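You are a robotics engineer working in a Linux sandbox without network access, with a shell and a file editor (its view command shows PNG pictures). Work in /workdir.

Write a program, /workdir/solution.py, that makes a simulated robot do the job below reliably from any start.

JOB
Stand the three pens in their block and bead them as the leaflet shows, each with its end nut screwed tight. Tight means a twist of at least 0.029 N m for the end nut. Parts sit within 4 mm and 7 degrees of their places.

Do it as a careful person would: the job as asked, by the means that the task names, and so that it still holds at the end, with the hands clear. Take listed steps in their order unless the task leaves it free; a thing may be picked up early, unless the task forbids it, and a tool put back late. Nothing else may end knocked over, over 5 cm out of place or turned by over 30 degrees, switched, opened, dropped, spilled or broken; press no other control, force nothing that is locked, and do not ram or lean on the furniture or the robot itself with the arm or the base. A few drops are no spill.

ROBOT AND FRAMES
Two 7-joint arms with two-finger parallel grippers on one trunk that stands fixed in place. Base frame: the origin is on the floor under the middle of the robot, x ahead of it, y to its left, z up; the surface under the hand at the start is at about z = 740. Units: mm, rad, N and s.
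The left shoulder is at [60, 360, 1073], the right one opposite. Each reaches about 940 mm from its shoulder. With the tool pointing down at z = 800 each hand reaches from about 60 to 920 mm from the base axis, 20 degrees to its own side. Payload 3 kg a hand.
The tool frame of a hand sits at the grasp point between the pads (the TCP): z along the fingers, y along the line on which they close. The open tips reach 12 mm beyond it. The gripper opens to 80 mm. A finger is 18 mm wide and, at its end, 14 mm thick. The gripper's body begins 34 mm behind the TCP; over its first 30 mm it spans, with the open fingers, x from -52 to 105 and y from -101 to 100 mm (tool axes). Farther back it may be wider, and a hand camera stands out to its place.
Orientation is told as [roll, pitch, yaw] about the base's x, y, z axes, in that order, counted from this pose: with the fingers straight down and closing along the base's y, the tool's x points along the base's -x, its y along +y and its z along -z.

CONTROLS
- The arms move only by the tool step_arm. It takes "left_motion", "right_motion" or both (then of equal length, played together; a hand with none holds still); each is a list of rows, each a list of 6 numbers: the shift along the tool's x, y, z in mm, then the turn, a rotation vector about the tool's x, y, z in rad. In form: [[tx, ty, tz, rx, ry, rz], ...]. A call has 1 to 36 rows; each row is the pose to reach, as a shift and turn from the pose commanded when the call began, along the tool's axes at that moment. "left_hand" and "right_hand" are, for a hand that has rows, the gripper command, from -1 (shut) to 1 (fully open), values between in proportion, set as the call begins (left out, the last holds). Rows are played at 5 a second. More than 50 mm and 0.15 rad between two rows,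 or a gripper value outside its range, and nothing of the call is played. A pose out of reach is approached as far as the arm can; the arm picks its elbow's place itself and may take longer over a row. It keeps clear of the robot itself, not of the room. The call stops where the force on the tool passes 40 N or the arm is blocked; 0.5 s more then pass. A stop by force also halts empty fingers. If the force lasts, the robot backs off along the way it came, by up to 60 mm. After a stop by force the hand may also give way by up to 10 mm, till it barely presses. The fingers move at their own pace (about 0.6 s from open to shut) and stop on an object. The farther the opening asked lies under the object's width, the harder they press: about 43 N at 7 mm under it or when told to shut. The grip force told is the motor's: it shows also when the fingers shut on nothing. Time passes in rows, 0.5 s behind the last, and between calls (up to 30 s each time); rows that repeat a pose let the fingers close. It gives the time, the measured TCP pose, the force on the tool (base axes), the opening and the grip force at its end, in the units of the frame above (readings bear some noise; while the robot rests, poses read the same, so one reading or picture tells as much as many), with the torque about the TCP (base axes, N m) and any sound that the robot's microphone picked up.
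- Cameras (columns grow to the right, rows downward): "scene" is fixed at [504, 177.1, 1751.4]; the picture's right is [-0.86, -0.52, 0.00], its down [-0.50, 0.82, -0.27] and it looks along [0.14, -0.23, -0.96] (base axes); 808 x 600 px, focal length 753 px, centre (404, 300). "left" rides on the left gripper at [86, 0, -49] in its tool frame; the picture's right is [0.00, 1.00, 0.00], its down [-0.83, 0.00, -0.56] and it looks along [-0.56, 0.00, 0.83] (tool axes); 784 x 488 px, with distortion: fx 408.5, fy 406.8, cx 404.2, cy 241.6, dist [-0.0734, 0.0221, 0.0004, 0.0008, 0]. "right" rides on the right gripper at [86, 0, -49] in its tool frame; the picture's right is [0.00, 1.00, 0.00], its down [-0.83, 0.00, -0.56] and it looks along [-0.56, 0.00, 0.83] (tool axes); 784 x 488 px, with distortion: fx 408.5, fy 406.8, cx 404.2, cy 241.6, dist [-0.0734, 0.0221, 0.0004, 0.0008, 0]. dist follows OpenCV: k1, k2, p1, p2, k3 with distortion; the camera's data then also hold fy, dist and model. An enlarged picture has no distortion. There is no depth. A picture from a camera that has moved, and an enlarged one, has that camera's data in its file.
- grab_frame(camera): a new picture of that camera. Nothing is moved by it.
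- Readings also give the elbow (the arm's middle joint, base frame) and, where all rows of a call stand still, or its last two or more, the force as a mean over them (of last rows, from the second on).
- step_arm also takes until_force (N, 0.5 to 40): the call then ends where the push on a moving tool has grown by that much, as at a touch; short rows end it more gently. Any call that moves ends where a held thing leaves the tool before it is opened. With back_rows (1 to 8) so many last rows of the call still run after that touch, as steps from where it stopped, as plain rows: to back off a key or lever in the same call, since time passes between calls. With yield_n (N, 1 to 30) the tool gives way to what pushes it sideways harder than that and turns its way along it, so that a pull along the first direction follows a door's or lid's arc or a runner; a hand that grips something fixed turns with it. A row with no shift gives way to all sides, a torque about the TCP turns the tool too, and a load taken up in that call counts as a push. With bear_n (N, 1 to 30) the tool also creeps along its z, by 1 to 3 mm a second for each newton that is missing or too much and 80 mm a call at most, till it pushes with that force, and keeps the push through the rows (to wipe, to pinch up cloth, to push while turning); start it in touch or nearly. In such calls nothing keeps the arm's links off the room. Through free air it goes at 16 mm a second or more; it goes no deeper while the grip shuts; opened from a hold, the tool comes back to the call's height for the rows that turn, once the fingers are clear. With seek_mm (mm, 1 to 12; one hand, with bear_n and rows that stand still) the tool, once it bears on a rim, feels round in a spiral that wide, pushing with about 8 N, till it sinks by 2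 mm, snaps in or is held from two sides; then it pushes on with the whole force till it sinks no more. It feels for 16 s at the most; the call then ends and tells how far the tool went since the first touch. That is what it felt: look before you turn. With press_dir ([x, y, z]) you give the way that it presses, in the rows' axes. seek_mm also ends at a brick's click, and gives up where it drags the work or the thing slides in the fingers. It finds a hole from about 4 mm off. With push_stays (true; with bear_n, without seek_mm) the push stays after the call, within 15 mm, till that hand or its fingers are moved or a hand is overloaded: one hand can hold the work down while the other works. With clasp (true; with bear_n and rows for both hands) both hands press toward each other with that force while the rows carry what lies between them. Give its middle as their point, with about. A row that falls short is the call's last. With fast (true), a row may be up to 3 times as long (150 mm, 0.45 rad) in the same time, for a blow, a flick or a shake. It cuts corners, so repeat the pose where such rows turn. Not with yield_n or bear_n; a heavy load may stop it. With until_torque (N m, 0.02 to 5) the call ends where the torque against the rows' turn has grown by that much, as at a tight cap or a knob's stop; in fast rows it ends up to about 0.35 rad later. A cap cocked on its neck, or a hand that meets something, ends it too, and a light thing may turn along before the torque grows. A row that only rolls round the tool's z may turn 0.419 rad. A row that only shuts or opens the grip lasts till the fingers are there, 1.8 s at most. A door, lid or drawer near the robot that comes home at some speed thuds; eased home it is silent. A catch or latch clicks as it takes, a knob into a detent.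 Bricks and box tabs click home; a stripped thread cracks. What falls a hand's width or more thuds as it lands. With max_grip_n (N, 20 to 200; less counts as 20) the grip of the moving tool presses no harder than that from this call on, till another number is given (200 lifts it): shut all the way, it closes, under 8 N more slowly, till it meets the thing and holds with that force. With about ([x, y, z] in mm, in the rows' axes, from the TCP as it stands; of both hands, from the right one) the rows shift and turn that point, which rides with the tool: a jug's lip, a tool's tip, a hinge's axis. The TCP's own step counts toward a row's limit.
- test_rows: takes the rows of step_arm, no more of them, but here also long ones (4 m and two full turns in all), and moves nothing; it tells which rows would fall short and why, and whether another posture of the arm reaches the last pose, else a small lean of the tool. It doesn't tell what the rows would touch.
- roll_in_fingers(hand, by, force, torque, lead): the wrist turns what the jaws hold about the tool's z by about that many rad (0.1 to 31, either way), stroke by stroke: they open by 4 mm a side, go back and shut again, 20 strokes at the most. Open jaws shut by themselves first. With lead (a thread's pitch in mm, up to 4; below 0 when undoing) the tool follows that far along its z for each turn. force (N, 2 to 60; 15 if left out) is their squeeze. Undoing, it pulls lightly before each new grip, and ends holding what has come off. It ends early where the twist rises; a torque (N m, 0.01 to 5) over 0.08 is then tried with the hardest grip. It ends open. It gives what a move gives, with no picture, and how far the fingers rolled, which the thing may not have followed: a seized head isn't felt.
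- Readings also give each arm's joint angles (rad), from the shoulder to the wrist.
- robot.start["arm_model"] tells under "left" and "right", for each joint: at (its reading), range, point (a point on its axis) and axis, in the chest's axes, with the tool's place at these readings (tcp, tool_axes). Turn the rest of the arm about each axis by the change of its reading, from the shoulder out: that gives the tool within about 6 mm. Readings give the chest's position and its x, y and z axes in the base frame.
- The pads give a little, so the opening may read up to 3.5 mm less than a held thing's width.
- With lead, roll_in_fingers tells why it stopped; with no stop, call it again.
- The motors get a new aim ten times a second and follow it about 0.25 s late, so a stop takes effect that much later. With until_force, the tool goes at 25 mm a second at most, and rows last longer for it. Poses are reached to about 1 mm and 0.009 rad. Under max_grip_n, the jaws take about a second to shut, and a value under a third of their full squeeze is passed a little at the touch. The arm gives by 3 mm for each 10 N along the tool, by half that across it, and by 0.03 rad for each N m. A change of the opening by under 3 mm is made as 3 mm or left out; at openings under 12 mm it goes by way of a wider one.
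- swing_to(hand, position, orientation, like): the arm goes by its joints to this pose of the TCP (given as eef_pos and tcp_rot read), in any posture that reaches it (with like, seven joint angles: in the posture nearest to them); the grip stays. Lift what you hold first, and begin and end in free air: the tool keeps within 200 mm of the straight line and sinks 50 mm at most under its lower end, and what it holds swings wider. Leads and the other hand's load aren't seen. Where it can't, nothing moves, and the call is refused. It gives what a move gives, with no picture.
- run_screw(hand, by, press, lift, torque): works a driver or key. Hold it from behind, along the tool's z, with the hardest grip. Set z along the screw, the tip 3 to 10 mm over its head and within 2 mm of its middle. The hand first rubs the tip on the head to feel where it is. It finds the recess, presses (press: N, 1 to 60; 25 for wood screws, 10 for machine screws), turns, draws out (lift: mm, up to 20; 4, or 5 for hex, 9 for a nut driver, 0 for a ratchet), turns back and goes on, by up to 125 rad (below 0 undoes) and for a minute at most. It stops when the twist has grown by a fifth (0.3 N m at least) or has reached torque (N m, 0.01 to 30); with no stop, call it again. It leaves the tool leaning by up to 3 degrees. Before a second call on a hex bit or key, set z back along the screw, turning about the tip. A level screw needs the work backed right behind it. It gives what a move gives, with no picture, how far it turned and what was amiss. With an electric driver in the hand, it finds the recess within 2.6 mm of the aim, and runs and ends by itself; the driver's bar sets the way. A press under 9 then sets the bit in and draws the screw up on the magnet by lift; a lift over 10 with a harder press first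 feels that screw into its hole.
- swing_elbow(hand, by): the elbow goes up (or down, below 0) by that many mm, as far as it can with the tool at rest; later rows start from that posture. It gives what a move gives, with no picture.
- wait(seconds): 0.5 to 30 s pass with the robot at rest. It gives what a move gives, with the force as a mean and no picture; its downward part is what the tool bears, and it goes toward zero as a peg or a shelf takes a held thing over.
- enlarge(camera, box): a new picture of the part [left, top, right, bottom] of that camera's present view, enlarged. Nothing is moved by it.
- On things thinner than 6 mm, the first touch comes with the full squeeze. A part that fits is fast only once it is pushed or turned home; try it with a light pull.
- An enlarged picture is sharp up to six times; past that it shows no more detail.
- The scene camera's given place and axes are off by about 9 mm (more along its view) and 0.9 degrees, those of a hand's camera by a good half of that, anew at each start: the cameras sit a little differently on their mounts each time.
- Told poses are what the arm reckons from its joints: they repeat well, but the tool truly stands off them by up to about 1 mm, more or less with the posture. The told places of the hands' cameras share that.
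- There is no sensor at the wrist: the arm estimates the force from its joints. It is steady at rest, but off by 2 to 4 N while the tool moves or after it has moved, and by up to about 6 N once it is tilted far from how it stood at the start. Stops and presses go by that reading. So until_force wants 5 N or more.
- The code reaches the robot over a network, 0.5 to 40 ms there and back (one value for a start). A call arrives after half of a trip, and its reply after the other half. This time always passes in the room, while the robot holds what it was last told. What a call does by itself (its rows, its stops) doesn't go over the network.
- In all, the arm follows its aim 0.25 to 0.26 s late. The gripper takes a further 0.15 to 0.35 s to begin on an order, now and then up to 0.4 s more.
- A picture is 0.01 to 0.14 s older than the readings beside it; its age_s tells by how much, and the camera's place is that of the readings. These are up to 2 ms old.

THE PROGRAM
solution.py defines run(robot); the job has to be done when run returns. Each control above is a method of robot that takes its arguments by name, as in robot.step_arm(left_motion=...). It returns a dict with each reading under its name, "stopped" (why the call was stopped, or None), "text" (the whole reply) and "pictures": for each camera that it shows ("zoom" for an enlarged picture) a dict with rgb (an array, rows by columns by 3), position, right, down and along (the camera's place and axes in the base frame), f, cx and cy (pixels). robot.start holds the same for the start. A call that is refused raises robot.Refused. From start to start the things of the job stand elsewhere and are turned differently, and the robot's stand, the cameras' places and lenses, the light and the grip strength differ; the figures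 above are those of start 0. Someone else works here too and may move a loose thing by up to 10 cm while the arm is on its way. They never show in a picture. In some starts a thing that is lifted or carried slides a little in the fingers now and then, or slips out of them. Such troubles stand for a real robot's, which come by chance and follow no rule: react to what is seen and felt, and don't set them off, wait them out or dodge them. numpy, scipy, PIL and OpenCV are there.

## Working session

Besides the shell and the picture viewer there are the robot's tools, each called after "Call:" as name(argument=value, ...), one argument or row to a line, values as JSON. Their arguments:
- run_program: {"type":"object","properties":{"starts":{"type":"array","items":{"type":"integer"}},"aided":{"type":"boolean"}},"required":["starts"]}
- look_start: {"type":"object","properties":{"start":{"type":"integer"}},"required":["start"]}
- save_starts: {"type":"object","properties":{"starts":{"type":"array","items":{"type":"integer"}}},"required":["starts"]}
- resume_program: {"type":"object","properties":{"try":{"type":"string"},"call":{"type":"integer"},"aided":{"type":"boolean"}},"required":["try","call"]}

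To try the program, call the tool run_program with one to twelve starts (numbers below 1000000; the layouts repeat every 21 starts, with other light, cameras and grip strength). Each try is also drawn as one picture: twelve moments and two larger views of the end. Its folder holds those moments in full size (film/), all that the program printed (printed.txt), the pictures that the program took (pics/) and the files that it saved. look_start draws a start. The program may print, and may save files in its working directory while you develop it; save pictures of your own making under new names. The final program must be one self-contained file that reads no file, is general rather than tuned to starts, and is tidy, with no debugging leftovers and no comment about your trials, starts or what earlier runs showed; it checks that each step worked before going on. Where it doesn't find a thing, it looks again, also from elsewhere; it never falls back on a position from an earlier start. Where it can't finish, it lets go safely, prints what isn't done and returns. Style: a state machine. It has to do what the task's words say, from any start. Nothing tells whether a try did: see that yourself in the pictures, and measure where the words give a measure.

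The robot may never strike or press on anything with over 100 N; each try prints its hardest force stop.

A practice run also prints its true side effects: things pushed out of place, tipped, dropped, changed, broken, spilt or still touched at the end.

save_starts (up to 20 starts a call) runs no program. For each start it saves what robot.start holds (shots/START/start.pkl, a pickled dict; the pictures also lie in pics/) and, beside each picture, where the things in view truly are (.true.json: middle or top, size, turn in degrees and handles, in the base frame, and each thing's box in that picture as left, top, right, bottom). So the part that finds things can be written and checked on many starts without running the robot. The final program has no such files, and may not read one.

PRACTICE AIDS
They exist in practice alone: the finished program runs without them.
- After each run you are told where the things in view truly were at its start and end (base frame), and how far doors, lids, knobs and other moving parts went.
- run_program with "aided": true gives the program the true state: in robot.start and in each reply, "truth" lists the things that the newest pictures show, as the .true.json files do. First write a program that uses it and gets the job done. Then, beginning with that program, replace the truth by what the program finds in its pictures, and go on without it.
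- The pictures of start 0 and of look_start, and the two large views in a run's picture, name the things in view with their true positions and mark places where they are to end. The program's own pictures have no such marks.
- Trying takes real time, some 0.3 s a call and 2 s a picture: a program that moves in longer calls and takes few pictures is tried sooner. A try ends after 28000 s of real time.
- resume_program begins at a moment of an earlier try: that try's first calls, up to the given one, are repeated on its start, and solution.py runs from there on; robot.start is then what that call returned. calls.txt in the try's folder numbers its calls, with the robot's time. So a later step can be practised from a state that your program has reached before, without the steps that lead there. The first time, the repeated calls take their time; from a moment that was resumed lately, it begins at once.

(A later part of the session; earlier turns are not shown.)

```bash
cd /workdir && cat src/f_table.py
```

```text
# ------------------------------------------------------------------------ the things and the room around them

PATTERN = {"pink": ("white round", "red diamond", "yellow round"),     # from left to right, seen from the label
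           "teal": ("blue barrel", "white diamond", "green round"),
           "black": ("orange round", "purple barrel", "pink diamond")}
WIDTH = {"round": 21.6, "diamond": 22.4, "barrel": 17.4, "nut": 13.0, "pen": 11.0, "block": 64.0}
OPENING = {"round": 30.0, "diamond": 31.0, "barrel": 28.0, "nut": 23.0, "pen": 27.0, "block": 80.0}
HALF_HEIGHT = {"round": 10.0, "diamond": 10.0, "barrel": 10.0, "nut": 8.0}
GRIP_HEIGHT = {"pen": PEN_GRIP, "block": 36.0}
LEAST_TILT, MOST_TILT = -25.0, 45.0                 # beyond these the hand's body meets the table before the fingers
HOLD_HEIGHT, STANDBY, THREAD_DEPTH, INSERT_DEPTH = 69.0, 75.0, 24.0, 18.0
WIDE_BASE, NARROW_BASE, HOVER = 60.0, 45.0, 55.0


def sheet_of_balls(size, z, radius):
    """Rows of x, y, z and radius that cover the top of a slab."""
    x, y = (np.linspace(radius - side / 2, side / 2 - radius, int(side / 8) + 1) for side in size[:2])
    return np.insert(cuboid(x, y, (z - radius,)), 3, radius, axis=1)


def string_of_balls(start, end, radius):
    return np.insert(cuboid((0,), (0,), np.linspace(start, end, int((end - start) / 5) + 1)), 3, radius, axis=1)


BALLS = {
    "block": sheet_of_balls(BLOCK_SIZE, 46, 3), "cradle": sheet_of_balls(CRADLE_SIZE + 6, 25, 4),
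    "board": np.vstack([sheet_of_balls(BOARD_SIZE, 8, 3)] + [np.insert(PEGS + z * UP, 3, 2, axis=1) for z in (11, 15.5)]),
    "round": string_of_balls(0, 0, 11), "diamond": string_of_balls(0, 0, 11.3), "barrel": string_of_balls(-3, 3, 9),
    "nut": string_of_balls(-3, 2, 7), "pen": np.vstack([string_of_balls(4, 78, 5.5), string_of_balls(82, 147, 1.5)]),
    "beaded pen": np.vstack([string_of_balls(40, 80, 7), string_of_balls(90, 135, 14), string_of_balls(145, 148, 7)]),
}


def balls_of(kind, p, R):
    return np.c_[BALLS[kind][:, :3] @ R.T + p, BALLS[kind][:, 3]]


def hand_boxes(opening):
    """Low and high corners, in the tool frame, of the finger tips, the fingers and the hand's body."""
    tips, fingers = opening / 2 + 15, opening / 2 + 26
    return np.array([[[-9, -tips, -6], [9, tips, 12]], [[-11, -fingers, -34], [11, fingers, -6]],
                     [[-52, -101, -100], [105, 101, -34]]])


def hand_depth(R):
    """How far the hand's lowest point lies under the TCP."""
    return (hand_boxes(20) * -R[2]).max(axis=1).sum(axis=1).max()


def clearance(p, R, opening, balls):
    """The least gap between the hand and any of the balls."""
    boxes, near = hand_boxes(opening), balls[norm(balls[:, :3] - p) < 220]
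    beyond = np.abs(((near[:, :3] - p) @ R)[:, None] - boxes.mean(axis=1)) - np.ptp(boxes, axis=1) / 2
    return (norm(np.maximum(beyond, 0)) + np.minimum(beyond.max(axis=-1), 0) - near[:, 3:]).min(initial=50.0)


def reachable(arm, p, R, balls):
    """Whether the arm has an easy posture for a pose, with its links clear of the table and of the balls."""
    posture, strain = arm.posture(p, R)
    if strain > 6 or posture[12] < TABLE + 70:
        return False
    if any(norm(p[:2] - q[:2]) < 25 and norm(turn_between(R, Q)) < 0.3 for q, Q in arm.shunned):
        return False
    joints = (p - 150 * R[:, 2], p - WRIST_TO_TCP[2] * R[:, 2], posture[10:13], posture[7:10])
    return all((distance_to_line(balls[:, :3], start, end) - balls[:, 3]).min(initial=np.inf) > 62
               for start, end in zip(joints, joints[1:]))


def fits(arm, p, R, opening, balls, margin):
    return clearance(p, R, opening, balls) > margin and reachable(arm, p, R, balls)


def passable(arm, course, balls):
    """Whether a hand with something in it can go straight from each pose of a course to the next."""
    return all(fits(arm, p + share * (q - p), R @ turn(share * turn_between(R, Q)), 40, balls, 15)
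               for (p, R), (q, Q) in zip(course, course[1:]) for share in np.linspace(0, 1, int(norm(q - p) / 30) + 4))


def in_sight(target, p, R, balls):
    """Whether the camera of a hand at a pose has a free view of a target."""
    tall = balls[(norm(balls[:, :2] - target[:2]) > 16) & (balls[:, 2] + balls[:, 3] > target[2] + 14)]
    return (distance_to_line(tall[:, :3], target, p + R @ CAMERA_PLACE) > tall[:, 3] + 8).all()


def gap_on_table(first, second):
    """The least gap between two sets of balls, seen from above."""
    return (norm(first[:, None, :2] - second[:, :2]) - first[:, 3:] - second[:, 3]).min(initial=np.inf)


class Thing:
    """Something on the table. Its place is None while it has to be looked for."""

    def __init__(self, colour, kind):
        self.colour, self.kind = colour, kind
        self.p, self.R = None, np.eye(3)
        self.placed, self.moves = False, 0
        self.real = self                            # in a supposed copy: the thing that it stands for

    def __str__(self):
        return f"{self.colour} {self.kind}" + " bead" * (self.kind in ("round", "diamond", "barrel"))

    @property
    def axis(self):
        return self.R[:, 2]

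    @property
    def upright(self):
        return self.axis[2] > 0.99

    def point(self, height):
        return self.p + height * self.axis

    def covers(self, point, size):
        """Whether points lie over a rectangle of a size around it."""
        if self.p is None:
            return np.zeros(point.shape[:-1], bool)
        return (np.abs((point[..., :2] - self.p[:2]) @ self.R[:2, :2]) < size[:2] / 2).all(axis=-1)

    def balls(self):
        return balls_of(self.kind, self.p, self.R)

    def supposed(self, p, R):
        """A copy of it in another pose, for planning."""
        twin = copy.copy(self)
        twin.p, twin.R = p, R
        return twin


class Part(Thing):
    """A bead or nut, which belongs at a certain height on a certain pen."""

    def __init__(self, name, pen, layer):
        super().__init__(*name.split())
        self.pen, self.layer = pen, layer
        self.release = max(SEATS[layer] + 1.5, PEN_LENGTH - THREAD_DEPTH)


class Pen(Thing):
    def __init__(self, colour, slot):
        super().__init__(colour, "pen")
        self.slot, self.tight = slot, False
        self.parts = [Part(name, self, layer) for layer, name in enumerate(PATTERN[colour] + ("steel nut",))]

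    def shape(self, count, pieces=5):
        """The topmost pieces of the standing pen with so many parts on it."""
        solids = [lathe([(5.5, HOLE_DEPTH + 1), (5.5, BARREL_END)])]
        solids += [SHAPES[part.kind].solids[0] + seat * UP for part, seat in zip(self.parts[:count], SEATS)]
        solids += [rod(SEATS[count] - 10)] if count < 4 else []
        return Shape(solids[-pieces:], step=0.8)


class Grasp:
    """A way to hold a thing: the tool's pose when it is taken, and the thing's pose in the tool frame."""

    def __init__(self, arm, thing, p, R):
        self.arm, self.thing, self.p, self.R = arm, thing, p, R
        self.offset, self.axes = (thing.p - p) @ R, R.T @ thing.R
        self.opening = OPENING[thing.kind]
        self.bias = np.zeros(3)                     # how far the camera misplaces the thing in the hand

    @property
    def upright_tilt(self):
        """The tool's tilt at which the thing stands upright."""
        return np.degrees(np.arctan2(self.axes[0, 2], -self.axes[2, 2]))

    @property
    def righting_tilt(self):
        """The tilt at which a bead or nut can be set on the table so that it stands, or None."""
        tilt = self.upright_tilt if self.thing.kind == "nut" else wrapped(2 * self.upright_tilt - 20) / 2 + 10
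        allowed = np.clip(tilt, LEAST_TILT, MOST_TILT)
        return allowed if abs(tilt - allowed) < 24 and abs(self.axes[1, 2]) < 0.2 else None

    def pose(self, p, azimuth):
        """The tool's pose that holds the thing upright at p."""
        R = tool(azimuth, self.upright_tilt)
        return p - R @ self.offset, R

    def viewing_pose(self, seat, azimuth):
        """The tool's pose, with the thing upright, in which the camera sees a standing pen past the fingers."""
        R = tool(azimuth, self.upright_tilt)
        return seat + PEN_LENGTH * UP - R @ (5, 0, 41), R


class Table:
    """What is known about the table and the things on it, and plans for handling them."""

    def __init__(self, left, right):
        self.left, self.right = left, right
        self.block, self.board, self.cradle = Thing("pen", "block"), Thing("bead", "board"), Thing("pen", "cradle")
        self.pens = [Pen(colour, slot) for slot, colour in enumerate(PATTERN, -1)]
        self.parts = [pen.parts[layer] for layer in range(4) for pen in self.pens]
        self.inside = np.zeros(GRID.shape[:2])      # distance from the table's edge
        self.free = self.inside > 0                 # where nothing has been found yet
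        self.leaflet = np.zeros((0, 4))
        self.site = None                            # the block's pose for the work

    def loose(self, things):
        return [thing for thing in things if not thing.placed and thing.p is not None]

    def seat(self, pen, site=None):
        """Where a pen's tip stands in the block."""
        p, R = site or (self.block.p, self.block.R)
        return p + pen.slot * HOLE_PITCH * R[:, 0] + PEN_SEAT * UP

    def approach(self, site=None):
        """The azimuth square to the block that leads away from the robot."""
        across = (site or (self.block.p, self.block.R))[1][:, 1]
        return azimuth_of(across * np.sign(across[0]))

    def obstacles(self, *skipped, site=None):
        """Balls for all that is on the table; with a site, as it will be once the pens stand in the block there."""
        things = self.loose([self.board, self.cradle] + self.parts + self.pens + [self.block] * (site is None))
        balls = [self.leaflet] + [thing.balls() for thing in things if thing not in skipped]
        balls += [balls_of("block", *site)] if site and self.block not in skipped else []
        balls += [balls_of("beaded pen", self.seat(pen, site), np.eye(3)) for pen in self.pens
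                  if (site or pen.placed) and pen not in skipped]
        return np.vstack(balls)

    def floor_under(self, point):
        raised = self.board.covers(point, BOARD_SIZE + 2) or self.cradle.covers(point, CRADLE_SIZE)
        return TABLE + BOARD_SIZE[2] * bool(raised and point[2] > TABLE + 12.5)

    def arms_for(self, point):
        return (self.left, self.right) if point[1] > 0 else (self.right, self.left)

    def vantage(self, target, distance, tilts, azimuths=None):
        """An arm and a pose from which it sees a target, freely if that can be, with room to step to both sides."""
        balls = self.obstacles()
        for freely, arm in itertools.product((True, False), self.arms_for(target)):
            easiest = azimuth_of(target - arm.shoulder) + 180
            for azimuth, tilt in itertools.product(azimuths or easiest + np.r_[0, -40, 40, -80, 80, -130, 130, 180], tilts):
                R = tool(azimuth, tilt)
                p = arm.aim(target, R, distance)
                if all((in_sight(target, side, R, balls) or not freely) and fits(arm, side, R, 80, balls, 12)
                       for side in (p - WIDE_BASE * R[:, 1], p + WIDE_BASE * R[:, 1])):
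                    return arm, p, R
        raise OutOfSight(f"no arm can look at {np.round(target)}")

    def ways(self, thing):
        """Azimuths and tilts in which a thing can be gripped, each with a cost."""
        if thing.kind == "block":
            return [(azimuth_of(thing.R[:, 0]) + turned, 0, 0) for turned in (0, 180)]
        if thing.kind == "pen":
            slope = np.degrees(np.arcsin(thing.axis[2]))
            return [(azimuth_of(thing.axis), slope + tilt, abs(tilt + 12) / 10) for tilt in (-12, -6, 0, 5)]
        if thing.upright:
            return [(azimuth, tilt, abs(tilt) / 8) for azimuth in range(0, 360, 15) for tilt in (0, 12, -12, 24, -24, 34)]
        ways, tipped = [], np.degrees(np.arccos(thing.axis[2]))
        for tilt in range(int(LEAST_TILT), int(MOST_TILT) + 1, 5):
            leans = [(0, tipped), (180, -tipped)] + [(0, tipped - 180), (180, 180 - tipped)] * (thing.kind != "nut")
            for turned, lean in leans:
                left_over = abs(tilt + lean - np.clip(tilt + lean, LEAST_TILT, MOST_TILT))
                if left_over < 23:
                    ways.append((azimuth_of(thing.axis) + turned, tilt, left_over / 4 + (abs(tilt) + abs(tilt + lean)) / 60))
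        return ways + [(azimuth_of(thing.axis) + turned, tilt, 20 + abs(tilt) / 8 + 3 * (turned % 90 > 0))
                       for turned in range(0, 360, 45) for tilt in (0, 12, -12, 24, -24)]

    def grasps(self, thing, site=None):
        """The grasps that are within reach and clear of all else, the best first."""
        anchor = thing.point(GRIP_HEIGHT.get(thing.kind, 0))
        floor = self.floor_under(anchor)
        balls = self.obstacles(thing.real, self.cradle if thing.kind == "pen" else None, site=site)
        balls = balls[(balls[:, 2] + balls[:, 3] > floor + 0.5) & (norm(balls[:, :2] - anchor[:2]) > 4)]
        found = []
        for azimuth, tilt, cost in self.ways(thing):
            R = tool(azimuth, tilt)
            lift = max(floor + 1.5 + hand_depth(R) - anchor[2], 0)
            p = anchor + lift * (UP - np.tan(np.radians(tilt / 2)) * heading(azimuth))
            gap = clearance(p, R, OPENING[thing.kind], balls)
            cost += 0 if in_sight(anchor, p + HOVER * UP, R, balls) else 6
            for rank, arm in enumerate([self.left] if thing.kind == "pen" else self.arms_for(anchor)):
                twist = abs(wrapped(azimuth - azimuth_of(anchor - arm.shoulder) - 180))
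                if gap > 0.5 and lift < 11:
                    found.append((cost + 12 / min(gap, 12) + rank / 2 + twist / 180, Grasp(arm, thing, p, R)))
        for _, grasp in sorted(found, key=lambda item: item[0]):
            if reachable(grasp.arm, grasp.p, grasp.R, balls) and reachable(grasp.arm, grasp.p + 170 * UP, grasp.R, balls):
                yield grasp

    def threading_azimuth(self, grasp, site=None):
        """An azimuth in which the held part can be taken over its pen's rod and down along it, or None."""
        part = grasp.thing
        seat, balls = self.seat(part.pen, site), self.obstacles(part.pen, site=site)
        easiest = azimuth_of(seat - grasp.arm.shoulder) + 180
        for turned in sorted(range(-165, 181, 15), key=abs):
            p, R = grasp.pose(seat + part.release * UP, easiest + turned)
            above = grasp.viewing_pose(seat, easiest + turned)[0]
            stations = [p] + [above + side * NARROW_BASE * R[:, 1] for side in (-1, 1)]
            if all(fits(grasp.arm, station, R, 40, balls, 4) for station in stations):
                return easiest + turned
        return None

    def threading_grasp(self, part, site=None):
        """A grasp with which a part can go straight onto its pen, or None."""
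        tried = set()
        for grasp in self.grasps(part, site) if part.upright else ():
            manner = (grasp.arm, round(grasp.upright_tilt))
            if manner not in tried and self.threading_azimuth(grasp, site) is not None:
                return grasp
            tried.add(manner)
        return None

    def handy(self, thing):
        """Whether a thing lies so that the next step with it can be done."""
        if thing.upright:
            return self.threading_grasp(thing, self.site) is not None
        grasp = next(self.grasps(thing), None)
        return grasp is not None and grasp.righting_tilt is not None

    def setting_down(self, grasp, site=None):
        """The tool's pose that sets a held thing down on a free and handy spot, upright if that can be; or None."""
        thing, arm, balls = grasp.thing, grasp.arm, self.obstacles(grasp.thing)
        if thing.kind == "block":
            p, R = site or self.site
            poses = [grasp.pose(p, attitude(R @ grasp.axes.T)[0] + turned) for turned in (0, 180)]
            return next((pose for pose in poses if fits(arm, *pose, 80, balls, 1)), None)
        righted = grasp.righting_tilt is not None
        tilt = grasp.righting_tilt if righted else attitude(grasp.R)[1]
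        hull = np.vstack(SHAPES[thing.kind].solids) @ grasp.axes.T + grasp.offset
        taken = np.vstack([self.obstacles(thing, site=self.site), balls])[:, [0, 1, 3]]
        spots = cuboid(range(585, 820, 20), range(-440, 460, 20), (TABLE + PEN_SEAT,))
        row = [self.seat(pen, self.site) for pen in self.pens[::2]]
        spots = spots[(distance_to_line(spots, *row) > 80) & (norm(spots[:, :2] - arm.shoulder[:2]) < 740)]
        for spot in spots[np.argsort(norm(spots - grasp.p) + 0.5 * np.abs(spots[:, 0] - 660))]:
            if self.inside[cell_of(spot)] < 42 or (norm(taken[:, :2] - spot[:2]) - taken[:, 2]).min() < 38:
                continue
            for turned in sorted(range(-150, 181, 30), key=abs):
                R = tool(attitude(grasp.R)[0] + turned, tilt)
                p = at_height(spot, TABLE + max(hand_depth(R) + 1.0, 0.4 - (hull @ R[2]).min()))
                twin = thing.supposed(p + R @ grasp.offset, R @ grasp.axes)
                if gap_on_table(twin.balls(), balls) > 20 and fits(arm, p, R, grasp.opening, balls, 5):
                    if self.handy(thing.supposed(at_height(twin.p, TABLE + HALF_HEIGHT[thing.kind]), np.eye(3)) if righted else twin):
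                        return p, R
                    if righted:
                        break
        return None

    def moving_grasp(self, thing, site=None):
        """A grasp with which a thing can be put in a better place, or None."""
        tried = set()
        for grasp in self.grasps(thing):
            manner = (grasp.righting_tilt is not None, grasp.arm, attitude(grasp.R)[1].round())
            if not manner[0] and thing.moves and any(righting for righting, _, _ in tried):
                continue
            if (manner not in tried or thing.kind == "block") and self.setting_down(grasp, site) is not None:
                return grasp
            tried.add(manner)
        return None

    def holding_pose(self, pen, site=None):
        """The left tool's pose for holding a standing pen by its barrel."""
        azimuth = self.approach(site)
        return self.seat(pen, site) + HOLD_HEIGHT * UP - 4 * heading(azimuth), tool(azimuth, 88)

    def suits(self, site, margin):
        """Whether all of the work can be done with the block at a site."""
        block = balls_of("block", *site)
        fixed = self.obstacles(self.block, *self.parts)
        if min(self.inside[cell_of(ball)] for ball in block[::7]) < 12 + margin or not -12 < self.approach(site) < 24:
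            return False
        if gap_on_table(block[::3], fixed[::2]) < 6 + margin:
            return False
        for pen in self.pens:
            p, R = self.holding_pose(pen, site)
            top = self.seat(pen, site) + 160 * UP
            beyond = top + (20 + margin) * heading(azimuth_of(top - self.right.shoulder))
            if not (fits(self.left, p, R, 40, fixed, margin) and fits(self.left, p - STANDBY * R[:, 2], R, 40, fixed, margin)
                    and fits(self.right, beyond, LEVEL, 40, fixed, 45)):
                return False
        movable = site[0] is self.block.p or self.moving_grasp(self.block, site)
        return movable and all(next(self.grasps(pen, site), None) for pen in self.loose(self.pens))

    def choose_site(self):
        """The suitable pose of the block that needs the least rearranging."""
        block, parts = self.block, np.array([at_height(part.p, TABLE) for part in self.loose(self.parts)])
        sites = [((block.p, block.R), 0.0, 2)]
        for x, y, azimuth in itertools.product(range(600, 740, 12), range(-190, 130, 12), (-8, 0, 8, 16, 22)):
            along = azimuth_of(block.R[:, 0]) + wrapped(2 * (azimuth + 90 - azimuth_of(block.R[:, 0]))) / 2
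            sites.append(((np.array([x, y, TABLE]), turn(UP * np.radians(along))),
                          3 + np.hypot(x - 650, y - 30) / 150 + abs(azimuth - 8) / 30, 10))

        def effort(item):
            (p, R), cost, _ = item
            near = distance_to_line(parts, p - HOLE_PITCH * R[:, 0], p + HOLE_PITCH * R[:, 0])
            return cost + np.clip((90 - near) / 30, 0, 1).sum()

        for site, _, margin in sorted(sites, key=effort):
            if self.suits(site, margin):
                return site
        raise Setback("there is no room for the block")
```

```bash
cd /workdir && cat src/g_job.py | sed -n 1,290p
```

```text
# ----------------------------------------------------------------------------------------- the state machine

SURVEYS = ((640, 0, 10), (730, 50, 25), (560, -40, 0), (700, -20, -10))     # x, sideways shift and tilt of the hand
CALIBRATION = ((180, 0, 290, 110), (180, 0, 290, -110), (180, 25, 240, 0), (180, -20, 250, 0), (240, 0, 250, 60),
               (120, 0, 250, -60), (70, 10, 250, 50), (20, 30, 250, -50), (-70, 10, 250, 0))    # see calibrate
WOOD_TINT = np.array([1.0, 0.0, -1.0])
AGREEMENT = {"round": 0.6, "diamond": 0.6, "barrel": 0.55, "nut": 0.48, "pen": 0.45, "block": 0.55}
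MOST_SETBACKS, MOST_MOVES = 3, 6
STROKE, STROKES, STROKE_START, PITCH, TWIST = 4.8, 7, -3.35, 0.35, 0.05


class Job:
    """Each state is a method that does one step, checks it and returns the next state."""

    def __init__(self, robot):
        self.robot = robot
        self.left, self.right = self.arms = Arm(robot, "left"), Arm(robot, "right")
        self.table = Table(*self.arms)
        self.overview = []                          # the pictures of the latest survey
        self.grasp, self.purpose = None, None       # what is being fetched, and the state that it is for
        self.setbacks, self.misses = 0, 0

    def run(self, state):
        while state:
            try:
                state = state()
            except (Setback, self.robot.Refused) as trouble:
                print(f"Setback in {state.__name__}: {trouble}")
                self.setbacks += 1
                state = self.recover if self.setbacks <= MOST_SETBACKS else self.finish

    # ------------------------------------------------------------------------------------------ looking

    def use(self, arm):
        """Gets the other arm out of the way."""
        (self.right if arm is self.left else self.left).park()
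        return arm

    def study(self, points, distance, margin, tilts=(0, 15, -12), azimuths=None):
        """Two close pictures of some points."""
        arm, p, R = self.table.vantage(np.atleast_2d(points).mean(axis=0), distance, tilts, azimuths)
        self.use(arm).travel(p - WIDE_BASE * R[:, 1], R)
        return arm.stereo(p, R, WIDE_BASE, points, margin)

    def fit_block(self, views):
        block = self.table.block
        turns = [turn(UP * angle) @ block.R for angle in sorted(np.arange(-0.1, 0.11, 0.025), key=abs)]
        p, R, agreement = locate(SHAPES["block"], views, block.p, turns, (12, 12, 0), [3, 3, 1, 0, 0, 0.05])
        if agreement < AGREEMENT["block"]:
            raise Setback("the block is not where it was")
        block.p, block.R = p, R

    def measure_block(self):
        """Finds the block's exact pose and, while it is empty, which side has the label."""
        block, approach = self.table.block, self.table.approach()
        views = self.study(block.p + SHAPES["block"].corners @ block.R.T, 290, 20, (0, -12, 10), (approach + 180, approach))
        self.fit_block(views)
        if not any(pen.placed for pen in self.table.pens):
            facing = np.sign((views[0].eye - block.p) @ block.R[:, 1])
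            side = block.p + cuboid(range(-40, 41, 4), (32 * facing,), range(16, 31, 2)) @ block.R.T
            labelled = np.mean([coloured(view.colours(side), "paper") for view in views]) > 0.25
            if labelled == (facing > 0):
                block.R = turn(UP * np.pi) @ block.R

    def identify_parts(self, spot, wanted, sightings):
        """Looks closely at a spot for one of some parts of a colour, and shares out all sightings among them anew."""
        try:
            views = self.study(spot, 270, 26)
        except OutOfSight:
            return
        sightings.append({})
        for kind in {part.kind for part in wanted}:
            p, R, agreement = recognise(kind, views, spot)
            hovers = (SHAPES[kind].solids[0] @ R[2]).min() + p[2] - self.table.floor_under(p) > 9
            if agreement > AGREEMENT[kind] and has_colour(views, p, wanted[0].colour) and not hovers:
                sightings[-1][kind] = (p, R, agreement)
        nothing = (None, np.eye(3), 0.0)
        choices = [[sighting.get(part.kind, nothing) for part, sighting in zip(wanted, order)]
                   for order in itertools.permutations(sightings + [{}] * len(wanted), len(wanted))]
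        for part, pose in zip(wanted, max(choices, key=lambda poses: sum(pose[2] for pose in poses))):
            part.p, part.R = pose[:2]

    def identify_pen(self, pen, centre, azimuth):
        """Looks closely at a lying pen whose barrel is about at a place, either way round."""
        views = self.study(centre + np.outer((-105, 105), heading(azimuth)), 290, 15)
        found = []
        for way in (azimuth, azimuth + 180):
            turns = [pointing(heading(way + off)) for off in (0, -2, 2, -4, 4, -6, 6)]
            found.append(locate(SHAPES["pen"], views, centre - 50 * heading(way), turns, (13, 13, 8), [3, 3, 4, 0.05, 0.05, 0.05]))
        p, R, agreement = max(found, key=lambda r: r[2])
        if agreement > AGREEMENT["pen"] and has_colour(views, p + 45 * R[:, 2], pen.colour):
            pen.p, pen.R = p, R

    def sight(self, pen, views, count, pieces):
        """Measures a standing pen by its topmost pieces and the hole that it leans in. Returns whether they show."""
        seat = self.table.seat(pen)
        p, R, agreement = locate(pen.shape(count, pieces), views, seat, LEANS, (7, 7, 2), [1, 1, 1, 0.015, 0.015, 0])
        if agreement > AGREEMENT["pen"]:
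            top = p + PEN_LENGTH * R[:, 2]
            pen.R = pointing(unit(top - seat - HOLE_DEPTH * UP))
            pen.p = top - PEN_LENGTH * pen.axis
        return agreement > AGREEMENT["pen"]

    def shows_on(self, pen, layer, views):
        """Whether a pen's bead or nut shows in its place."""
        part = pen.parts[layer]
        p, _, agreement = locate(SHAPES[part.kind], views, pen.point(SEATS[layer]), [pen.R], (4, 4, 3), [2, 2, 2, 0, 0, 0])
        return agreement > AGREEMENT[part.kind] - 0.1 and has_colour(views, p, part.colour)

    def review(self, pen):
        """Looks from the side whether a pen stands in its hole and which of its parts are on it."""
        seat, approach = self.table.seat(pen), self.table.approach()
        views = self.study(seat + np.outer((45, 165), UP), 210, 15, (-25, -12),
                           [approach + turned for turned in (180, 215, 145, 0, 35, -35)])
        pen.placed = has_colour(views, seat + 66 * UP, pen.colour) and self.sight(pen, views, 0, 2)
        for layer, part in enumerate(pen.parts):
            part.placed = pen.placed and self.shows_on(pen, layer, views)

    def in_hand(self, grasp):
        """The held thing's place and axes in the tool frame, as the hand's camera sees them."""
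        arm, shape = grasp.arm, SHAPES[grasp.thing.kind]
        p, R = arm.p + arm.R @ (grasp.offset + grasp.bias), arm.R @ grasp.axes
        views = [arm.look(p + shape.corners @ R.T, 8)]
        swivel = 0.15 * np.abs(arm.R[:, 1])
        slide = np.array([6.0, 6.0, 7.0] if grasp.thing.kind == "pen" else [0.0, 0.0, 7.0])
        p, R, agreement = locate(shape, views, p, [R], slide, np.r_[0.3 + slide / 3, swivel])
        return (p - arm.p) @ arm.R, arm.R.T @ R, agreement

    def check_hold(self, grasp):
        """Makes sure that the thing is still in the fingers, and notes where it has slid to."""
        self.check_width(grasp.arm, grasp.thing)
        if grasp.thing.kind != "block":
            offset, axes, agreement = self.in_hand(grasp)
            if agreement < AGREEMENT[grasp.thing.kind] - 0.15:
                raise Setback(f"the {grasp.thing} does not sit well in the fingers")
            if norm(offset - grasp.bias - grasp.offset) > 1.0:
                grasp.offset = offset - grasp.bias
            if norm(axes[:, 2] - grasp.axes[:, 2]) > 0.05:
                grasp.axes = axes

    def check_width(self, arm, thing):
        if not -4.5 < arm.width - WIDTH[thing.kind] < 5:
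            raise Setback(f"the {thing} is not between the fingers")

    # ------------------------------------------------------------------------------------------- moving

    def carry(self, grasp, p, R):
        """Takes a held thing to above a pose, as low as the way allows."""
        arm, balls = grasp.arm, self.table.obstacles(grasp.thing)
        heights = [] if attitude(arm.R)[1] > 60 else [min(max(arm.p[2], p[2]) + 45, SAFE_Z), SAFE_Z]
        for course in (course for z in heights for course in arm.courses(at_height(p, z), R)):
            if passable(arm, course, balls):
                for pose in course:
                    if norm(pose[0] - arm.p) + 100 * norm(turn_between(arm.R, pose[1])) > 5:
                        arm.go(*pose)
                return
        arm.travel(at_height(p, SAFE_Z), R)

    def lower(self, grasp, p, R):
        """Carries the held thing to a pose, lowers it till it touches and lets it go."""
        arm, thing = grasp.arm, grasp.thing
        self.carry(grasp, p, R)
        arm.go(p + 14 * UP, R)
        arm.move(p, R, until_force=7, pace=3)
        thing.p, thing.R = arm.p + arm.R @ grasp.offset, arm.R @ grasp.axes
        self.let_go(arm)

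    def put_back(self, arm):
        """Returns what a hand still carries to the place that it was taken from."""
        grasp = arm.load
        if grasp:
            arm.play(np.zeros((3, 6)))
            if arm.width > WIDTH[grasp.thing.kind] - 4.5:
                self.lower(grasp, grasp.p, grasp.R)
            else:
                grasp.thing.p, arm.load = None, None

    def put_down(self, arm):
        """Lowers what a hand carries onto whatever lies under it."""
        if arm.load:
            arm.move(at_height(arm.p, TABLE + 12), until_force=7, pace=5)

    def let_go(self, arm):
        """Opens the fingers and takes them clear of what they held."""
        opening = arm.load.opening if arm.load else min(arm.width + 14, 80)
        arm.load = None
        arm.grip(opening)
        if attitude(arm.R)[1] > 60:
            arm.move(arm.p - STANDBY * heading(attitude(arm.R)[0]), pace=20)
        elif arm.p[2] < SAFE_Z:
            arm.move(at_height(arm.p, SAFE_Z + 5), rest=1)

    # ------------------------------------------------------------------------------------------- states

    def survey(self):
        """Pictures of the whole table; after a miss, from other places."""
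        x, shift, tilt = SURVEYS[self.misses % len(SURVEYS)]
        self.overview = []
        for arm in (self.right, self.left):
            self.use(arm).grip(80)
            views = []
            for y in (380, 220, 60):
                arm.travel(arm.aloft(np.array([x, arm.sign * (y + shift), 1060.0]), tool(180, tilt)), tool(180, tilt))
                views.append(arm.look())
            arm.gains = balance(views)
            self.overview += views
        return self.find_fixtures

    def find_fixtures(self):
        """Finds the table's top, the leaflet, the block, the board and the cradle."""
        table, level = self.table, Chart(self.overview, TABLE + 4)
        top = main_hull(level.share("table") > 0.5, 14)
        table.inside = depth_in(top)
        paper = depth_in(main_hull(top & (level.share("white") > 0.5), 14))
        slope = np.dstack([GRID, TABLE + np.minimum(3 * paper, 270), np.full_like(paper, 6)])
        table.leaflet = slope[::6, ::6][(paper[::6, ::6] > 0) & (paper[::6, ::6] < 110)]
        table.free = top & (depth_in(paper == 0) > 18)
        dark, light = Chart(self.overview, TABLE + 32).share("dark wood"), level.share("light wood")
        free = table.free.copy()
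        for thing, share, size in ((table.block, dark, BLOCK_SIZE), (table.board, light, BOARD_SIZE),
                                   (table.cradle, light, CRADLE_SIZE)):
            centre, azimuth, score = find_bar(share * free, *size[:2], 20)
            azimuth = azimuth_of(thing.R[:, 0]) + wrapped(2 * (azimuth - azimuth_of(thing.R[:, 0]))) / 2
            thing.p, thing.R = at_height(centre, TABLE) if score > 0.3 else None, turn(UP * np.radians(azimuth))
            free &= ~thing.covers(GRID, size + 20)
        if table.block.p is None or table.board.p is None:
            return self.miss("the block or the board")
        return self.find_pens if self.left.calibrated and self.right.calibrated else self.calibrate

    def calibrate(self):
        """Finds how each camera sits on its hand, from pictures all around the block or the board."""
        for arm, thing in ((self.left, self.table.block), (self.right, self.table.board)):
            shape, views = SHAPES[thing.kind], []
            centre = thing.p + shape.middle
            for turned, tilt, distance, shift in CALIBRATION * (not arm.calibrated):
                R = tool(azimuth_of(centre - arm.shoulder) + turned, tilt)
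                p = arm.aim(centre, R, distance) + shift * R[:, 1]
                if fits(arm, p, R, 80, self.table.obstacles(), 20):
                    self.use(arm).travel(p, R)
                    views.append(arm.look())
            if views:
                share = fit(shape, views, thing.p, thing.R, [10, 10, 1.5, 0, 0, 0.1], (16, 12, 8, 5, 3, 2, 1.4, 1, 1),
                            WOOD_TINT, calibrate=True)[2]
                arm.calibrated = share > 0.66
            if not arm.calibrated:
                arm.mount = np.zeros(7)
                raise Setback(f"the pictures of the {thing} do not agree")
        return self.find_fixtures

    def find_pens(self):
        """Measures the block and the board, and finds the pens."""
        table, chart = self.table, Chart(self.overview, TABLE + 14)
        board = table.board
        board.p, board.R, _ = fit(SHAPES["board"], self.overview, board.p, board.R, [5, 5, 0, 0, 0, 0.1], (8, 5, 3, 2), WOOD_TINT)
        self.measure_block()
        table.free &= (table.inside > 10) & ~table.block.covers(GRID, BLOCK_SIZE + 10)
        for pen in table.pens:
            if pen.moves:
                self.review(pen)
            if not pen.placed:
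                centre, azimuth, score = find_bar(chart.share(pen.colour) * table.free, 62, 11, 12)
                pen.p = None
                if score > 0.3:
                    self.identify_pen(pen, at_height(centre, TABLE + 14), azimuth)
                if pen.p is None:
                    return self.miss(f"the {pen}")
                table.free &= distance_to_line(GRID, pen.p[:2], pen.point(PEN_LENGTH)[:2]) > 12
        return self.find_parts

    def find_parts(self):
        """Finds the beads, then the nuts, and how each of them lies."""
        table, chart = self.table, Chart(self.overview, TABLE + 14)
        unplaced = [part for part in table.parts if not part.placed]
        odd = chart.seen - chart.share("table") - chart.share("wood")
        for colours in ({part.colour for part in unplaced} - {"steel"}, {"steel"}):
            tasks = []
            for colour in sorted(colours):
                parts = [part for part in unplaced if part.colour == colour]
                share, radius = (odd, 5) if colour == "steel" else (chart.share(colour), 8)
                spots = find_spots(share * table.free, radius, 0.2)
                for part in table.loose(parts):
                    others = [spot for spot in spots if norm(spot - part.p[:2]) > 10]
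                    part.p, spots = part.p if len(others) < len(spots) else None, others
                wanted, sightings = [part for part in parts if part.p is None], []
                tasks += [(max(rank + 1 - len(wanted), 0), -spot[1], spot, wanted, sightings)
                          for rank, spot in enumerate(spots)]
            for _, _, spot, wanted, sightings in sorted(tasks, key=lambda task: task[:2]):
                known = [part.p[:2] for part in table.loose(unplaced)]
```

```bash
cd /workdir && cat src/g_job.py | sed -n 290,530p; cat dev/z_dev.py
```

```text
                known = [part.p[:2] for part in table.loose(unplaced)]
                if any(part.p is None for part in wanted) and all(norm(spot - place) > 14 for place in known):
                    self.identify_parts(at_height(spot, TABLE + 13), wanted, sightings)
            for part in table.loose(unplaced):
                table.free &= norm(GRID - part.p[:2]) > 15
        missing = [f"the {part}" for part in unplaced if part.p is None]
        return self.miss(", ".join(missing)) if missing else self.choose

    def miss(self, what):
        print(f"Not found: {what}")
        self.misses += 1
        return self.survey if self.misses < 2 * len(SURVEYS) else self.finish

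    def choose(self):
        """Picks the next step of the job."""
        table, block = self.table, self.table.block
        table.site = (block.p, block.R) if any(pen.placed for pen in table.pens) else table.choose_site()
        awkward = [part for part in table.loose(table.parts) if not table.threading_grasp(part, table.site)]
        grasp = self.first_to_move(awkward)
        if grasp:
            return self.errand(grasp, self.set_down)
        if table.site[0] is not block.p:
            footprint = balls_of("block", *table.site)
            in_the_way = [part for part in table.loose(table.parts) if gap_on_table(part.balls(), footprint) < 5]
            return self.errand(self.first_to_move(in_the_way or [block]), self.set_down)
        for pen in table.loose(table.pens):
            return self.errand(next(table.grasps(pen), None), self.insert)
        for part in table.loose(table.parts):
            grasp = table.threading_grasp(part)
            if grasp:
                return self.errand(grasp, self.thread)
            neighbours = [other for other in table.loose(table.parts) if norm(other.p - part.p) < 60]
            return self.errand(self.first_to_move(neighbours), self.set_down)
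        return self.check_all if all(pen.tight for pen in table.pens) else self.hold_pen

    def first_to_move(self, things):
        """A grasp for the first of some things that can be put in a better place, or None."""
        return next(filter(None, (self.table.moving_grasp(thing) for thing in things if thing.moves < MOST_MOVES)), None)

    def errand(self, grasp, purpose):
        if grasp is None:
            raise Setback("there is no way to take hold of the next thing")
        self.grasp, self.purpose = grasp, purpose
        return self.fetch

    def fetch(self):
        """Hovers over a thing, checks that it is still there, and grips it."""
        plan, arm, thing = self.grasp, self.grasp.arm, self.grasp.thing
        shape, big = SHAPES[thing.kind], thing.kind == "block"
        self.use(arm).grip(plan.opening)
        arm.travel(plan.p + (150 if big else HOVER) * UP, plan.R)
        p, thing.p = thing.p, None
        if in_sight(p + thing.R @ shape.middle, arm.p, arm.R, self.table.obstacles()):
            views = [arm.look(p + shape.corners @ thing.R.T, 8)]
            p, _, agreement = locate(shape, views, p, [thing.R], (4, 4, 0), [2, 2, 0.3, 0, 0, 0])
            if agreement < AGREEMENT[thing.kind] - 0.05:
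                raise Setback(f"the {thing} is not where it was")
        goal = p - plan.R @ plan.offset
        arm.go(goal + 28 * UP, plan.R)
        arm.move(goal, plan.R, until_force=10)
        if arm.p[2] > goal[2] + 2.5:
            raise Setback(f"the fingers met something beside the {thing}")
        arm.settle(goal)
        arm.grip(0, max_grip_n=200 if big else 25)
        self.check_width(arm, thing)
        thing.p, thing.moves = p, thing.moves + 1
        self.grasp = arm.load = grasp = Grasp(arm, thing, arm.p, arm.R)
        grasp.offset[1] = 0
        if not big:
            offset, _, agreement = self.in_hand(grasp)
            grasp.bias = (offset - grasp.offset) * (agreement > AGREEMENT[thing.kind] and norm(offset - grasp.offset) < 3)
        arm.go(arm.p + 45 * UP, pace=15, rest=1)
        self.check_hold(grasp)
        return self.purpose

    def set_down(self):
        """Sets the held bead, nut or block down in a better place and looks how it has come to lie."""
        grasp, thing = self.grasp, self.grasp.thing
        pose = self.table.setting_down(grasp)
        if pose is None:
            raise Setback(f"there is no room for the {thing}")
        self.lower(grasp, *pose)
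        if thing.kind == "block":
            thing.p, thing.R = at_height(thing.p, TABLE), turn(UP * np.radians(azimuth_of(thing.R[:, 0])))
            self.measure_block()
        else:
            spot, thing.p = thing.p, None
            self.identify_parts(spot, [thing], [])
        return self.survey if thing.p is None else self.choose

    def insert(self):
        """Turns the held pen upright and stands it in its hole."""
        grasp, arm, pen, table = self.grasp, self.grasp.arm, self.grasp.thing, self.table
        p, R = grasp.pose(table.seat(pen) + (HOLE_DEPTH + 20) * UP - 60 * heading(table.approach()), table.approach())
        arm.travel(p - NARROW_BASE * R[:, 1], R)
        self.fit_block(arm.stereo(p, R, NARROW_BASE, table.block.p + SHAPES["block"].corners @ table.block.R.T))
        self.check_hold(grasp)
        mouth = table.seat(pen) + HOLE_DEPTH * UP
        arm.go(*grasp.pose(mouth + 20 * UP - 60 * heading(table.approach()), table.approach()))
        arm.go(*grasp.pose(mouth + 20 * UP, table.approach()))
        p, R = grasp.pose(mouth + 4 * UP, table.approach())
        arm.go(p, R)
        arm.settle(p)
        arm.move(p - (4 + INSERT_DEPTH) * UP, R, until_force=9, pace=4)
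        if (arm.p + arm.R @ grasp.offset)[2] > mouth[2] - 9:
            arm.go(p + 20 * UP)
            raise Setback(f"the {pen} does not go into its hole")
        pen.p = None
        self.let_go(arm)
        views = arm.stereo(arm.p + 25 * UP, arm.R, NARROW_BASE, mouth + np.outer((0, 110), UP))
        pen.placed = has_colour(views, mouth + 25 * UP, pen.colour) and self.sight(pen, views, 0, 2)
        if not pen.placed:
            raise Setback(f"the {pen} does not stand in its hole")
        print(f"The {pen} stands.")
        return self.choose

    def thread(self):
        """Takes the held bead or nut over its pen's rod, lowers it along the rod and lets it go."""
        grasp, arm, part = self.grasp, self.grasp.arm, self.grasp.thing
        pen, layer, half = part.pen, part.layer, HALF_HEIGHT[part.kind]
        for attempt in range(3):
            azimuth = self.table.threading_azimuth(grasp)
            if azimuth is None or abs(grasp.upright_tilt) > 45:
                return self.set_down
            p, R = grasp.viewing_pose(self.table.seat(pen), azimuth)
            self.carry(grasp, p - NARROW_BASE * R[:, 1], R)
            span = self.table.seat(pen) + np.outer((SEATS[layer] - 30, PEN_LENGTH), UP)
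            if not self.sight(pen, arm.stereo(p, R, NARROW_BASE, span, 14), layer, 2):
                raise Setback(f"the rod of the {pen} is not where it was")
            self.check_hold(grasp)
            arm.go(*grasp.pose(pen.point(PEN_LENGTH + half + 14), azimuth))
            p, R = grasp.pose(pen.point(PEN_LENGTH + half + 3), azimuth)
            arm.go(p, R)
            arm.settle(p)
            end, _ = grasp.pose(pen.point(part.release), azimuth)
            arm.move(end, R, until_force=7, pace=1.5 if part.kind == "nut" else 4)
            if (arm.p + arm.R @ grasp.offset)[2] < pen.point(PEN_LENGTH)[2] + (6 if part.kind == "nut" else -5):
                break
            arm.go(p + 15 * UP)
        else:
            raise Setback(f"the {part} does not go onto the rod")
        part.p = None
        self.let_go(arm)
        part.placed = self.shows_on(pen, layer, [arm.look(pen.point(SEATS[layer]), 22)])
        if not part.placed:
            raise Setback(f"the {part} does not show on the {pen}")
        print(f"The {part} is on the {pen}.")
        return self.choose

    def hold_pen(self):
        """The left hand grips a pen's barrel from the side and sets it upright."""
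        pen, left = next(pen for pen in self.table.pens if not pen.tight), self.left
        p, R = self.table.holding_pose(pen)
        standby = p - STANDBY * R[:, 2] + 25 * UP
        if attitude(left.R)[1] < 60:
            self.use(left).travel(standby - 30 * R[:, 1], R)
        left.grip(30)
        if not self.sight(pen, left.stereo(standby, R, 30, self.table.seat(pen) + np.outer((40, 160), UP)), 4, 5):
            raise Setback(f"the {pen} is not where it was")
        lean, pivot = pointing(pen.axis), pen.point(HOLE_DEPTH - 10)
        upright = pivot + p - self.table.seat(pen) - (HOLE_DEPTH - 10) * UP
        leaning = pivot + lean @ (upright - pivot)
        left.go(leaning - 40 * R[:, 2], lean @ R)
        left.go(leaning, lean @ R, pace=10)
        left.settle(leaning)
        left.grip(0, max_grip_n=25)
        self.check_width(left, pen)
        left.go(upright, R, pace=1, rest=1)
        return self.tighten

    def tighten(self):
        """The right hand runs the nut down in long strokes, then turns it till the twist is reached."""
        pen, right = next(pen for pen in self.table.pens if not pen.tight), self.right
        nut = self.table.seat(pen) + SEATS[3] * UP
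        p, R = nut + 46 * UP, tool(azimuth_of(nut - right.shoulder))
        right.grip(22)
        right.travel(p - NARROW_BASE * R[:, 1], R)
        nut, _, agreement = locate(SHAPES["nut"], right.stereo(p, R, NARROW_BASE, nut, 20), nut, [np.eye(3)],
                                   (7, 7, 3), [2, 2, 1.5, 0, 0, 0])
        if agreement < AGREEMENT["nut"] - 0.05:
            raise Setback(f"the nut does not show on the {pen}")
        right.go(nut + 40 * UP, R)
        right.roll(STROKE_START - right.joints[6])
        level = tool(attitude(right.R)[0])
        right.go(nut + 6.5 * UP, level, pace=10)
        right.settle(nut + 6.5 * UP)
        for stroke in range(STROKES):
            right.grip(0, max_grip_n=20)
            self.check_width(right, pen.parts[3])
            if stroke == 0:
                right.play([[0, 0, 1, 0, 0, 0]])
            right.roll(STROKE)
            right.grip(22)
            right.roll(-STROKE if stroke < STROKES - 1 else -STROKE / 2)
        for _ in range(8):
            reply = right.read(self.robot.roll_in_fingers(hand="right", by=6.3, force=15, torque=TWIST, lead=PITCH))
            if "twist" in (reply["stopped"] or "") and reply["fingers rolled"] < 0.5:
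                break
        else:
            raise Setback(f"the nut on the {pen} does not get tight")
        pen.tight = True
        print(f"The nut on the {pen} is tight.")
        right.go(at_height(right.p, SWING_Z - 20))
        self.let_go(self.left)
        return self.choose

    def check_all(self):
        """Looks at each pen once more."""
        for pen in self.table.pens:
            self.review(pen)
        return self.finish if all(part.placed for part in self.table.parts) else self.survey

    def recover(self):
        """Frees the hands and has the table surveyed again."""
        for arm in (self.right, self.left):
            self.put_back(arm)
            self.let_go(arm)
        return self.survey

    def finish(self):
        """Takes the hands clear and tells what is not done."""
        for step in (self.put_back, self.put_down, self.let_go, Arm.park):
            for arm in (self.right, self.left):
                try:
                    step(arm)
                except (Setback, self.robot.Refused) as trouble:
                    print(f"While leaving: {trouble}")
        undone = []
        for pen in self.table.pens:
            lacking = ", ".join(str(part) for part in pen.parts if not part.placed)
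            if not pen.placed or lacking or not pen.tight:
                fault = "does not stand" if not pen.placed else f"lacks its {lacking}" if lacking else "has a loose nut"
                undone.append(f"the {pen} {fault}")
        print("Not done: " + "; ".join(undone) if undone else "The three pens are beaded and their nuts are tight.")


def run(robot):
    job = Job(robot)
    job.run(job.survey)


# ======================= development harness (not part of the final program)
import pickle as _pk, time as _time, traceback as _tb
np.set_printoptions(precision=1, suppress=True, linewidth=200)
_LOG = open('dev_log.txt', 'w'); _S = dict(t=0.0, n=0, truth={}, pics=[])
def _log(*a):
    print(f"[{_S['n']} {_S['t']:.0f}s]", *a, file=_LOG); _LOG.flush()
class _Robot:
    def __init__(s, r): s.r = r; s.start = r.start; s.Refused = r.Refused
    def __getattr__(s, k):
        f = getattr(s.r, k)
        def call(**kw):
            _S['n'] += 1
            try: r = f(**kw)
            except s.Refused as e: _log('  REFUSED', k, e, np.array(kw.get('position', 0))); raise
            _S['t'] = r.get('time', _S['t']); _S['text'] = r['text']
            for l in r['text'].split('\n'):
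                if 'out of reach' in l or 'slid' in l or 'slip' in l: _log('  NOTE', l[:220])
            if r.get('stopped'): _log('  STOP', k, str(r['stopped']).replace('the force on the tool changed by as much as was asked; the commanded pose now lies on the row', 'until_force')[:150].split("'s line")[0], np.array(r['left_eef_pos' if 'left_motion' in kw else 'right_eef_pos']))
            for l in r['text'].split('\n'):
                if 'sound' in l.lower() or 'heard' in l.lower(): _log('  SOUND', l[:150])
            if k == 'roll_in_fingers': _log('  roll', r.get('fingers rolled'), r.get('strokes'), np.array(r['right_eef_pos']))
            if r.get('truth'): _S['truth'] = r['truth']
            return r
        return call
def _near(p):
    T = _S['truth']
    if not T: return ''
    t = min(T, key=lambda t: norm(np.subtract(t['centre'], p)))
    return f"| {t['name']} err {p - t['centre']} tilt {t['tilt']}"
_locate, _recognise, _fit, _look = locate, recognise, fit, Arm.look
def locate(shape, views, p, *a):
    q, R, g = _locate(shape, views, p, *a); m = q + R @ shape.middle
    _log('  locate', len(views), m, 'moved', q - p, 'axis', (R[:, 2] * 100), 'agree %.2f' % g, _near(m)); return q, R, g
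def recognise(kind, views, p):
    q, R, g = _recognise(kind, views, p)
    _log('  recognise', kind, q, 'moved', q - p, 'axis', R[:, 2] * 100, 'agree %.2f' % g, _near(q)); return q, R, g
def fit(shape, views, p, R, *a, **k):
    q, Q, g = _fit(shape, views, p, R, *a, **k)
    if shape in (SHAPES['block'], SHAPES['board']): _log('  fit', len(views), q, 'moved', q - p, 'az %.1f share %.2f' % (azimuth_of(Q[:, 0]), g), views[0].arm.mount * [1, 1, 1, 1e3, 1e3, 1e3, 1e3] if k else '')
    return q, Q, g
def _look2(self, *a):
    v = _look(self, *a); _S['pics'].append(dict(n=_S['n'], side=self.side, p=v.p, R=v.R, told=v.told, f=v.told_f, centre=v.centre, opening=v.opening, mount=self.mount.copy(), gains=self.gains.copy())); return v
Arm.look = _look2
import os as _os, gzip as _gz
class _P(_pk.Pickler):
    def persistent_id(s, o):
        if isinstance(o, type) and globals().get(o.__name__) is o and o.__name__ in ('Job', 'Arm', 'Table', 'Thing', 'Part', 'Pen', 'Grasp'): return o.__name__
        if isinstance(o, _Robot): return 'robot'
        if isinstance(o, View): return 'view'
class _U(_pk.Unpickler):
    def persistent_load(s, k): return _S['robot'] if k == 'robot' else None if k == 'view' else globals()[k]
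def _dump(job, name):
    _os.makedirs('states', exist_ok=True)
    st = job.robot.start; small = {k: st[k] for k in ('arm_model', 'chest position')}
    small['pictures'] = {k: dict(v, rgb=np.zeros(v['rgb'].shape[:2] + (0,))) for k, v in st['pictures'].items()}
    with _gz.open('states/%d_%s.pkl' % (_S['n'], name), 'wb', 1) as fh: _P(fh).dump((job, small))
def _wrap(name):
    f = getattr(Job, name)
    def g(self):
        if name not in ('find_fixtures', 'find_pens', 'find_parts', 'calibrate'): _dump(self, name)
        t0 = _time.process_time(); gr = self.grasp
        _log(name, f"{gr.thing} {gr.arm.side} {gr.p} {np.array(attitude(gr.R))} off {gr.offset}" if name in ('fetch', 'thread', 'insert', 'set_down') else '')
        try: return f(self)
        except (Setback, self.robot.Refused) as e: _log('SETBACK', str(e)[:200]); raise
        finally:
            if _time.process_time() - t0 > 8: _log('  cpu %.0f' % (_time.process_time() - t0))
            _pk.dump(_S['pics'], open('pics.pkl', 'wb'))
            if name == 'find_parts':
                T = self.table
                _pk.dump(dict(things=[(t.p, t.R, t.placed) for t in [T.block, T.board, T.cradle] + T.pens + T.parts], inside=T.inside, leaflet=T.leaflet), open('table%d.pkl' % self.setbacks, 'wb'))
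    g.__name__ = name; setattr(Job, name, g)
for _n in 'survey find_fixtures calibrate find_pens find_parts choose fetch set_down insert thread hold_pen tighten check_all recover finish'.split(): _wrap(_n)
def _resume(robot, path):
    _S['robot'] = rb = _Robot(robot); job, small = _U(_gz.open(path)).load()
    rb.start = dict(robot.start); rb.start.update(small); base = _os.path.basename(path)[:-4].split('_', 1)
    for a in job.arms: a.read(robot.start)
    _S['n'] = int(base[0]); job.setbacks = 0
    fresh = Job(rb)
    for new, old in ((fresh, job), (fresh.table, job.table), (fresh.left, job.left), (fresh.right, job.right)):
        for k, v in vars(new).items():
            if not hasattr(old, k): setattr(old, k, v)
    return job, getattr(job, base[1])
def run(robot):
    try:
        if robot.start['time'] < 1: job = Job(_Robot(robot)); job.run(job.survey)
        else:
            job, state = _resume(robot, open('/workdir/dev/resume.txt').read().strip()); job.run(state)
    except Exception: _log(_tb.format_exc()); print(_tb.format_exc()[-600:])
```

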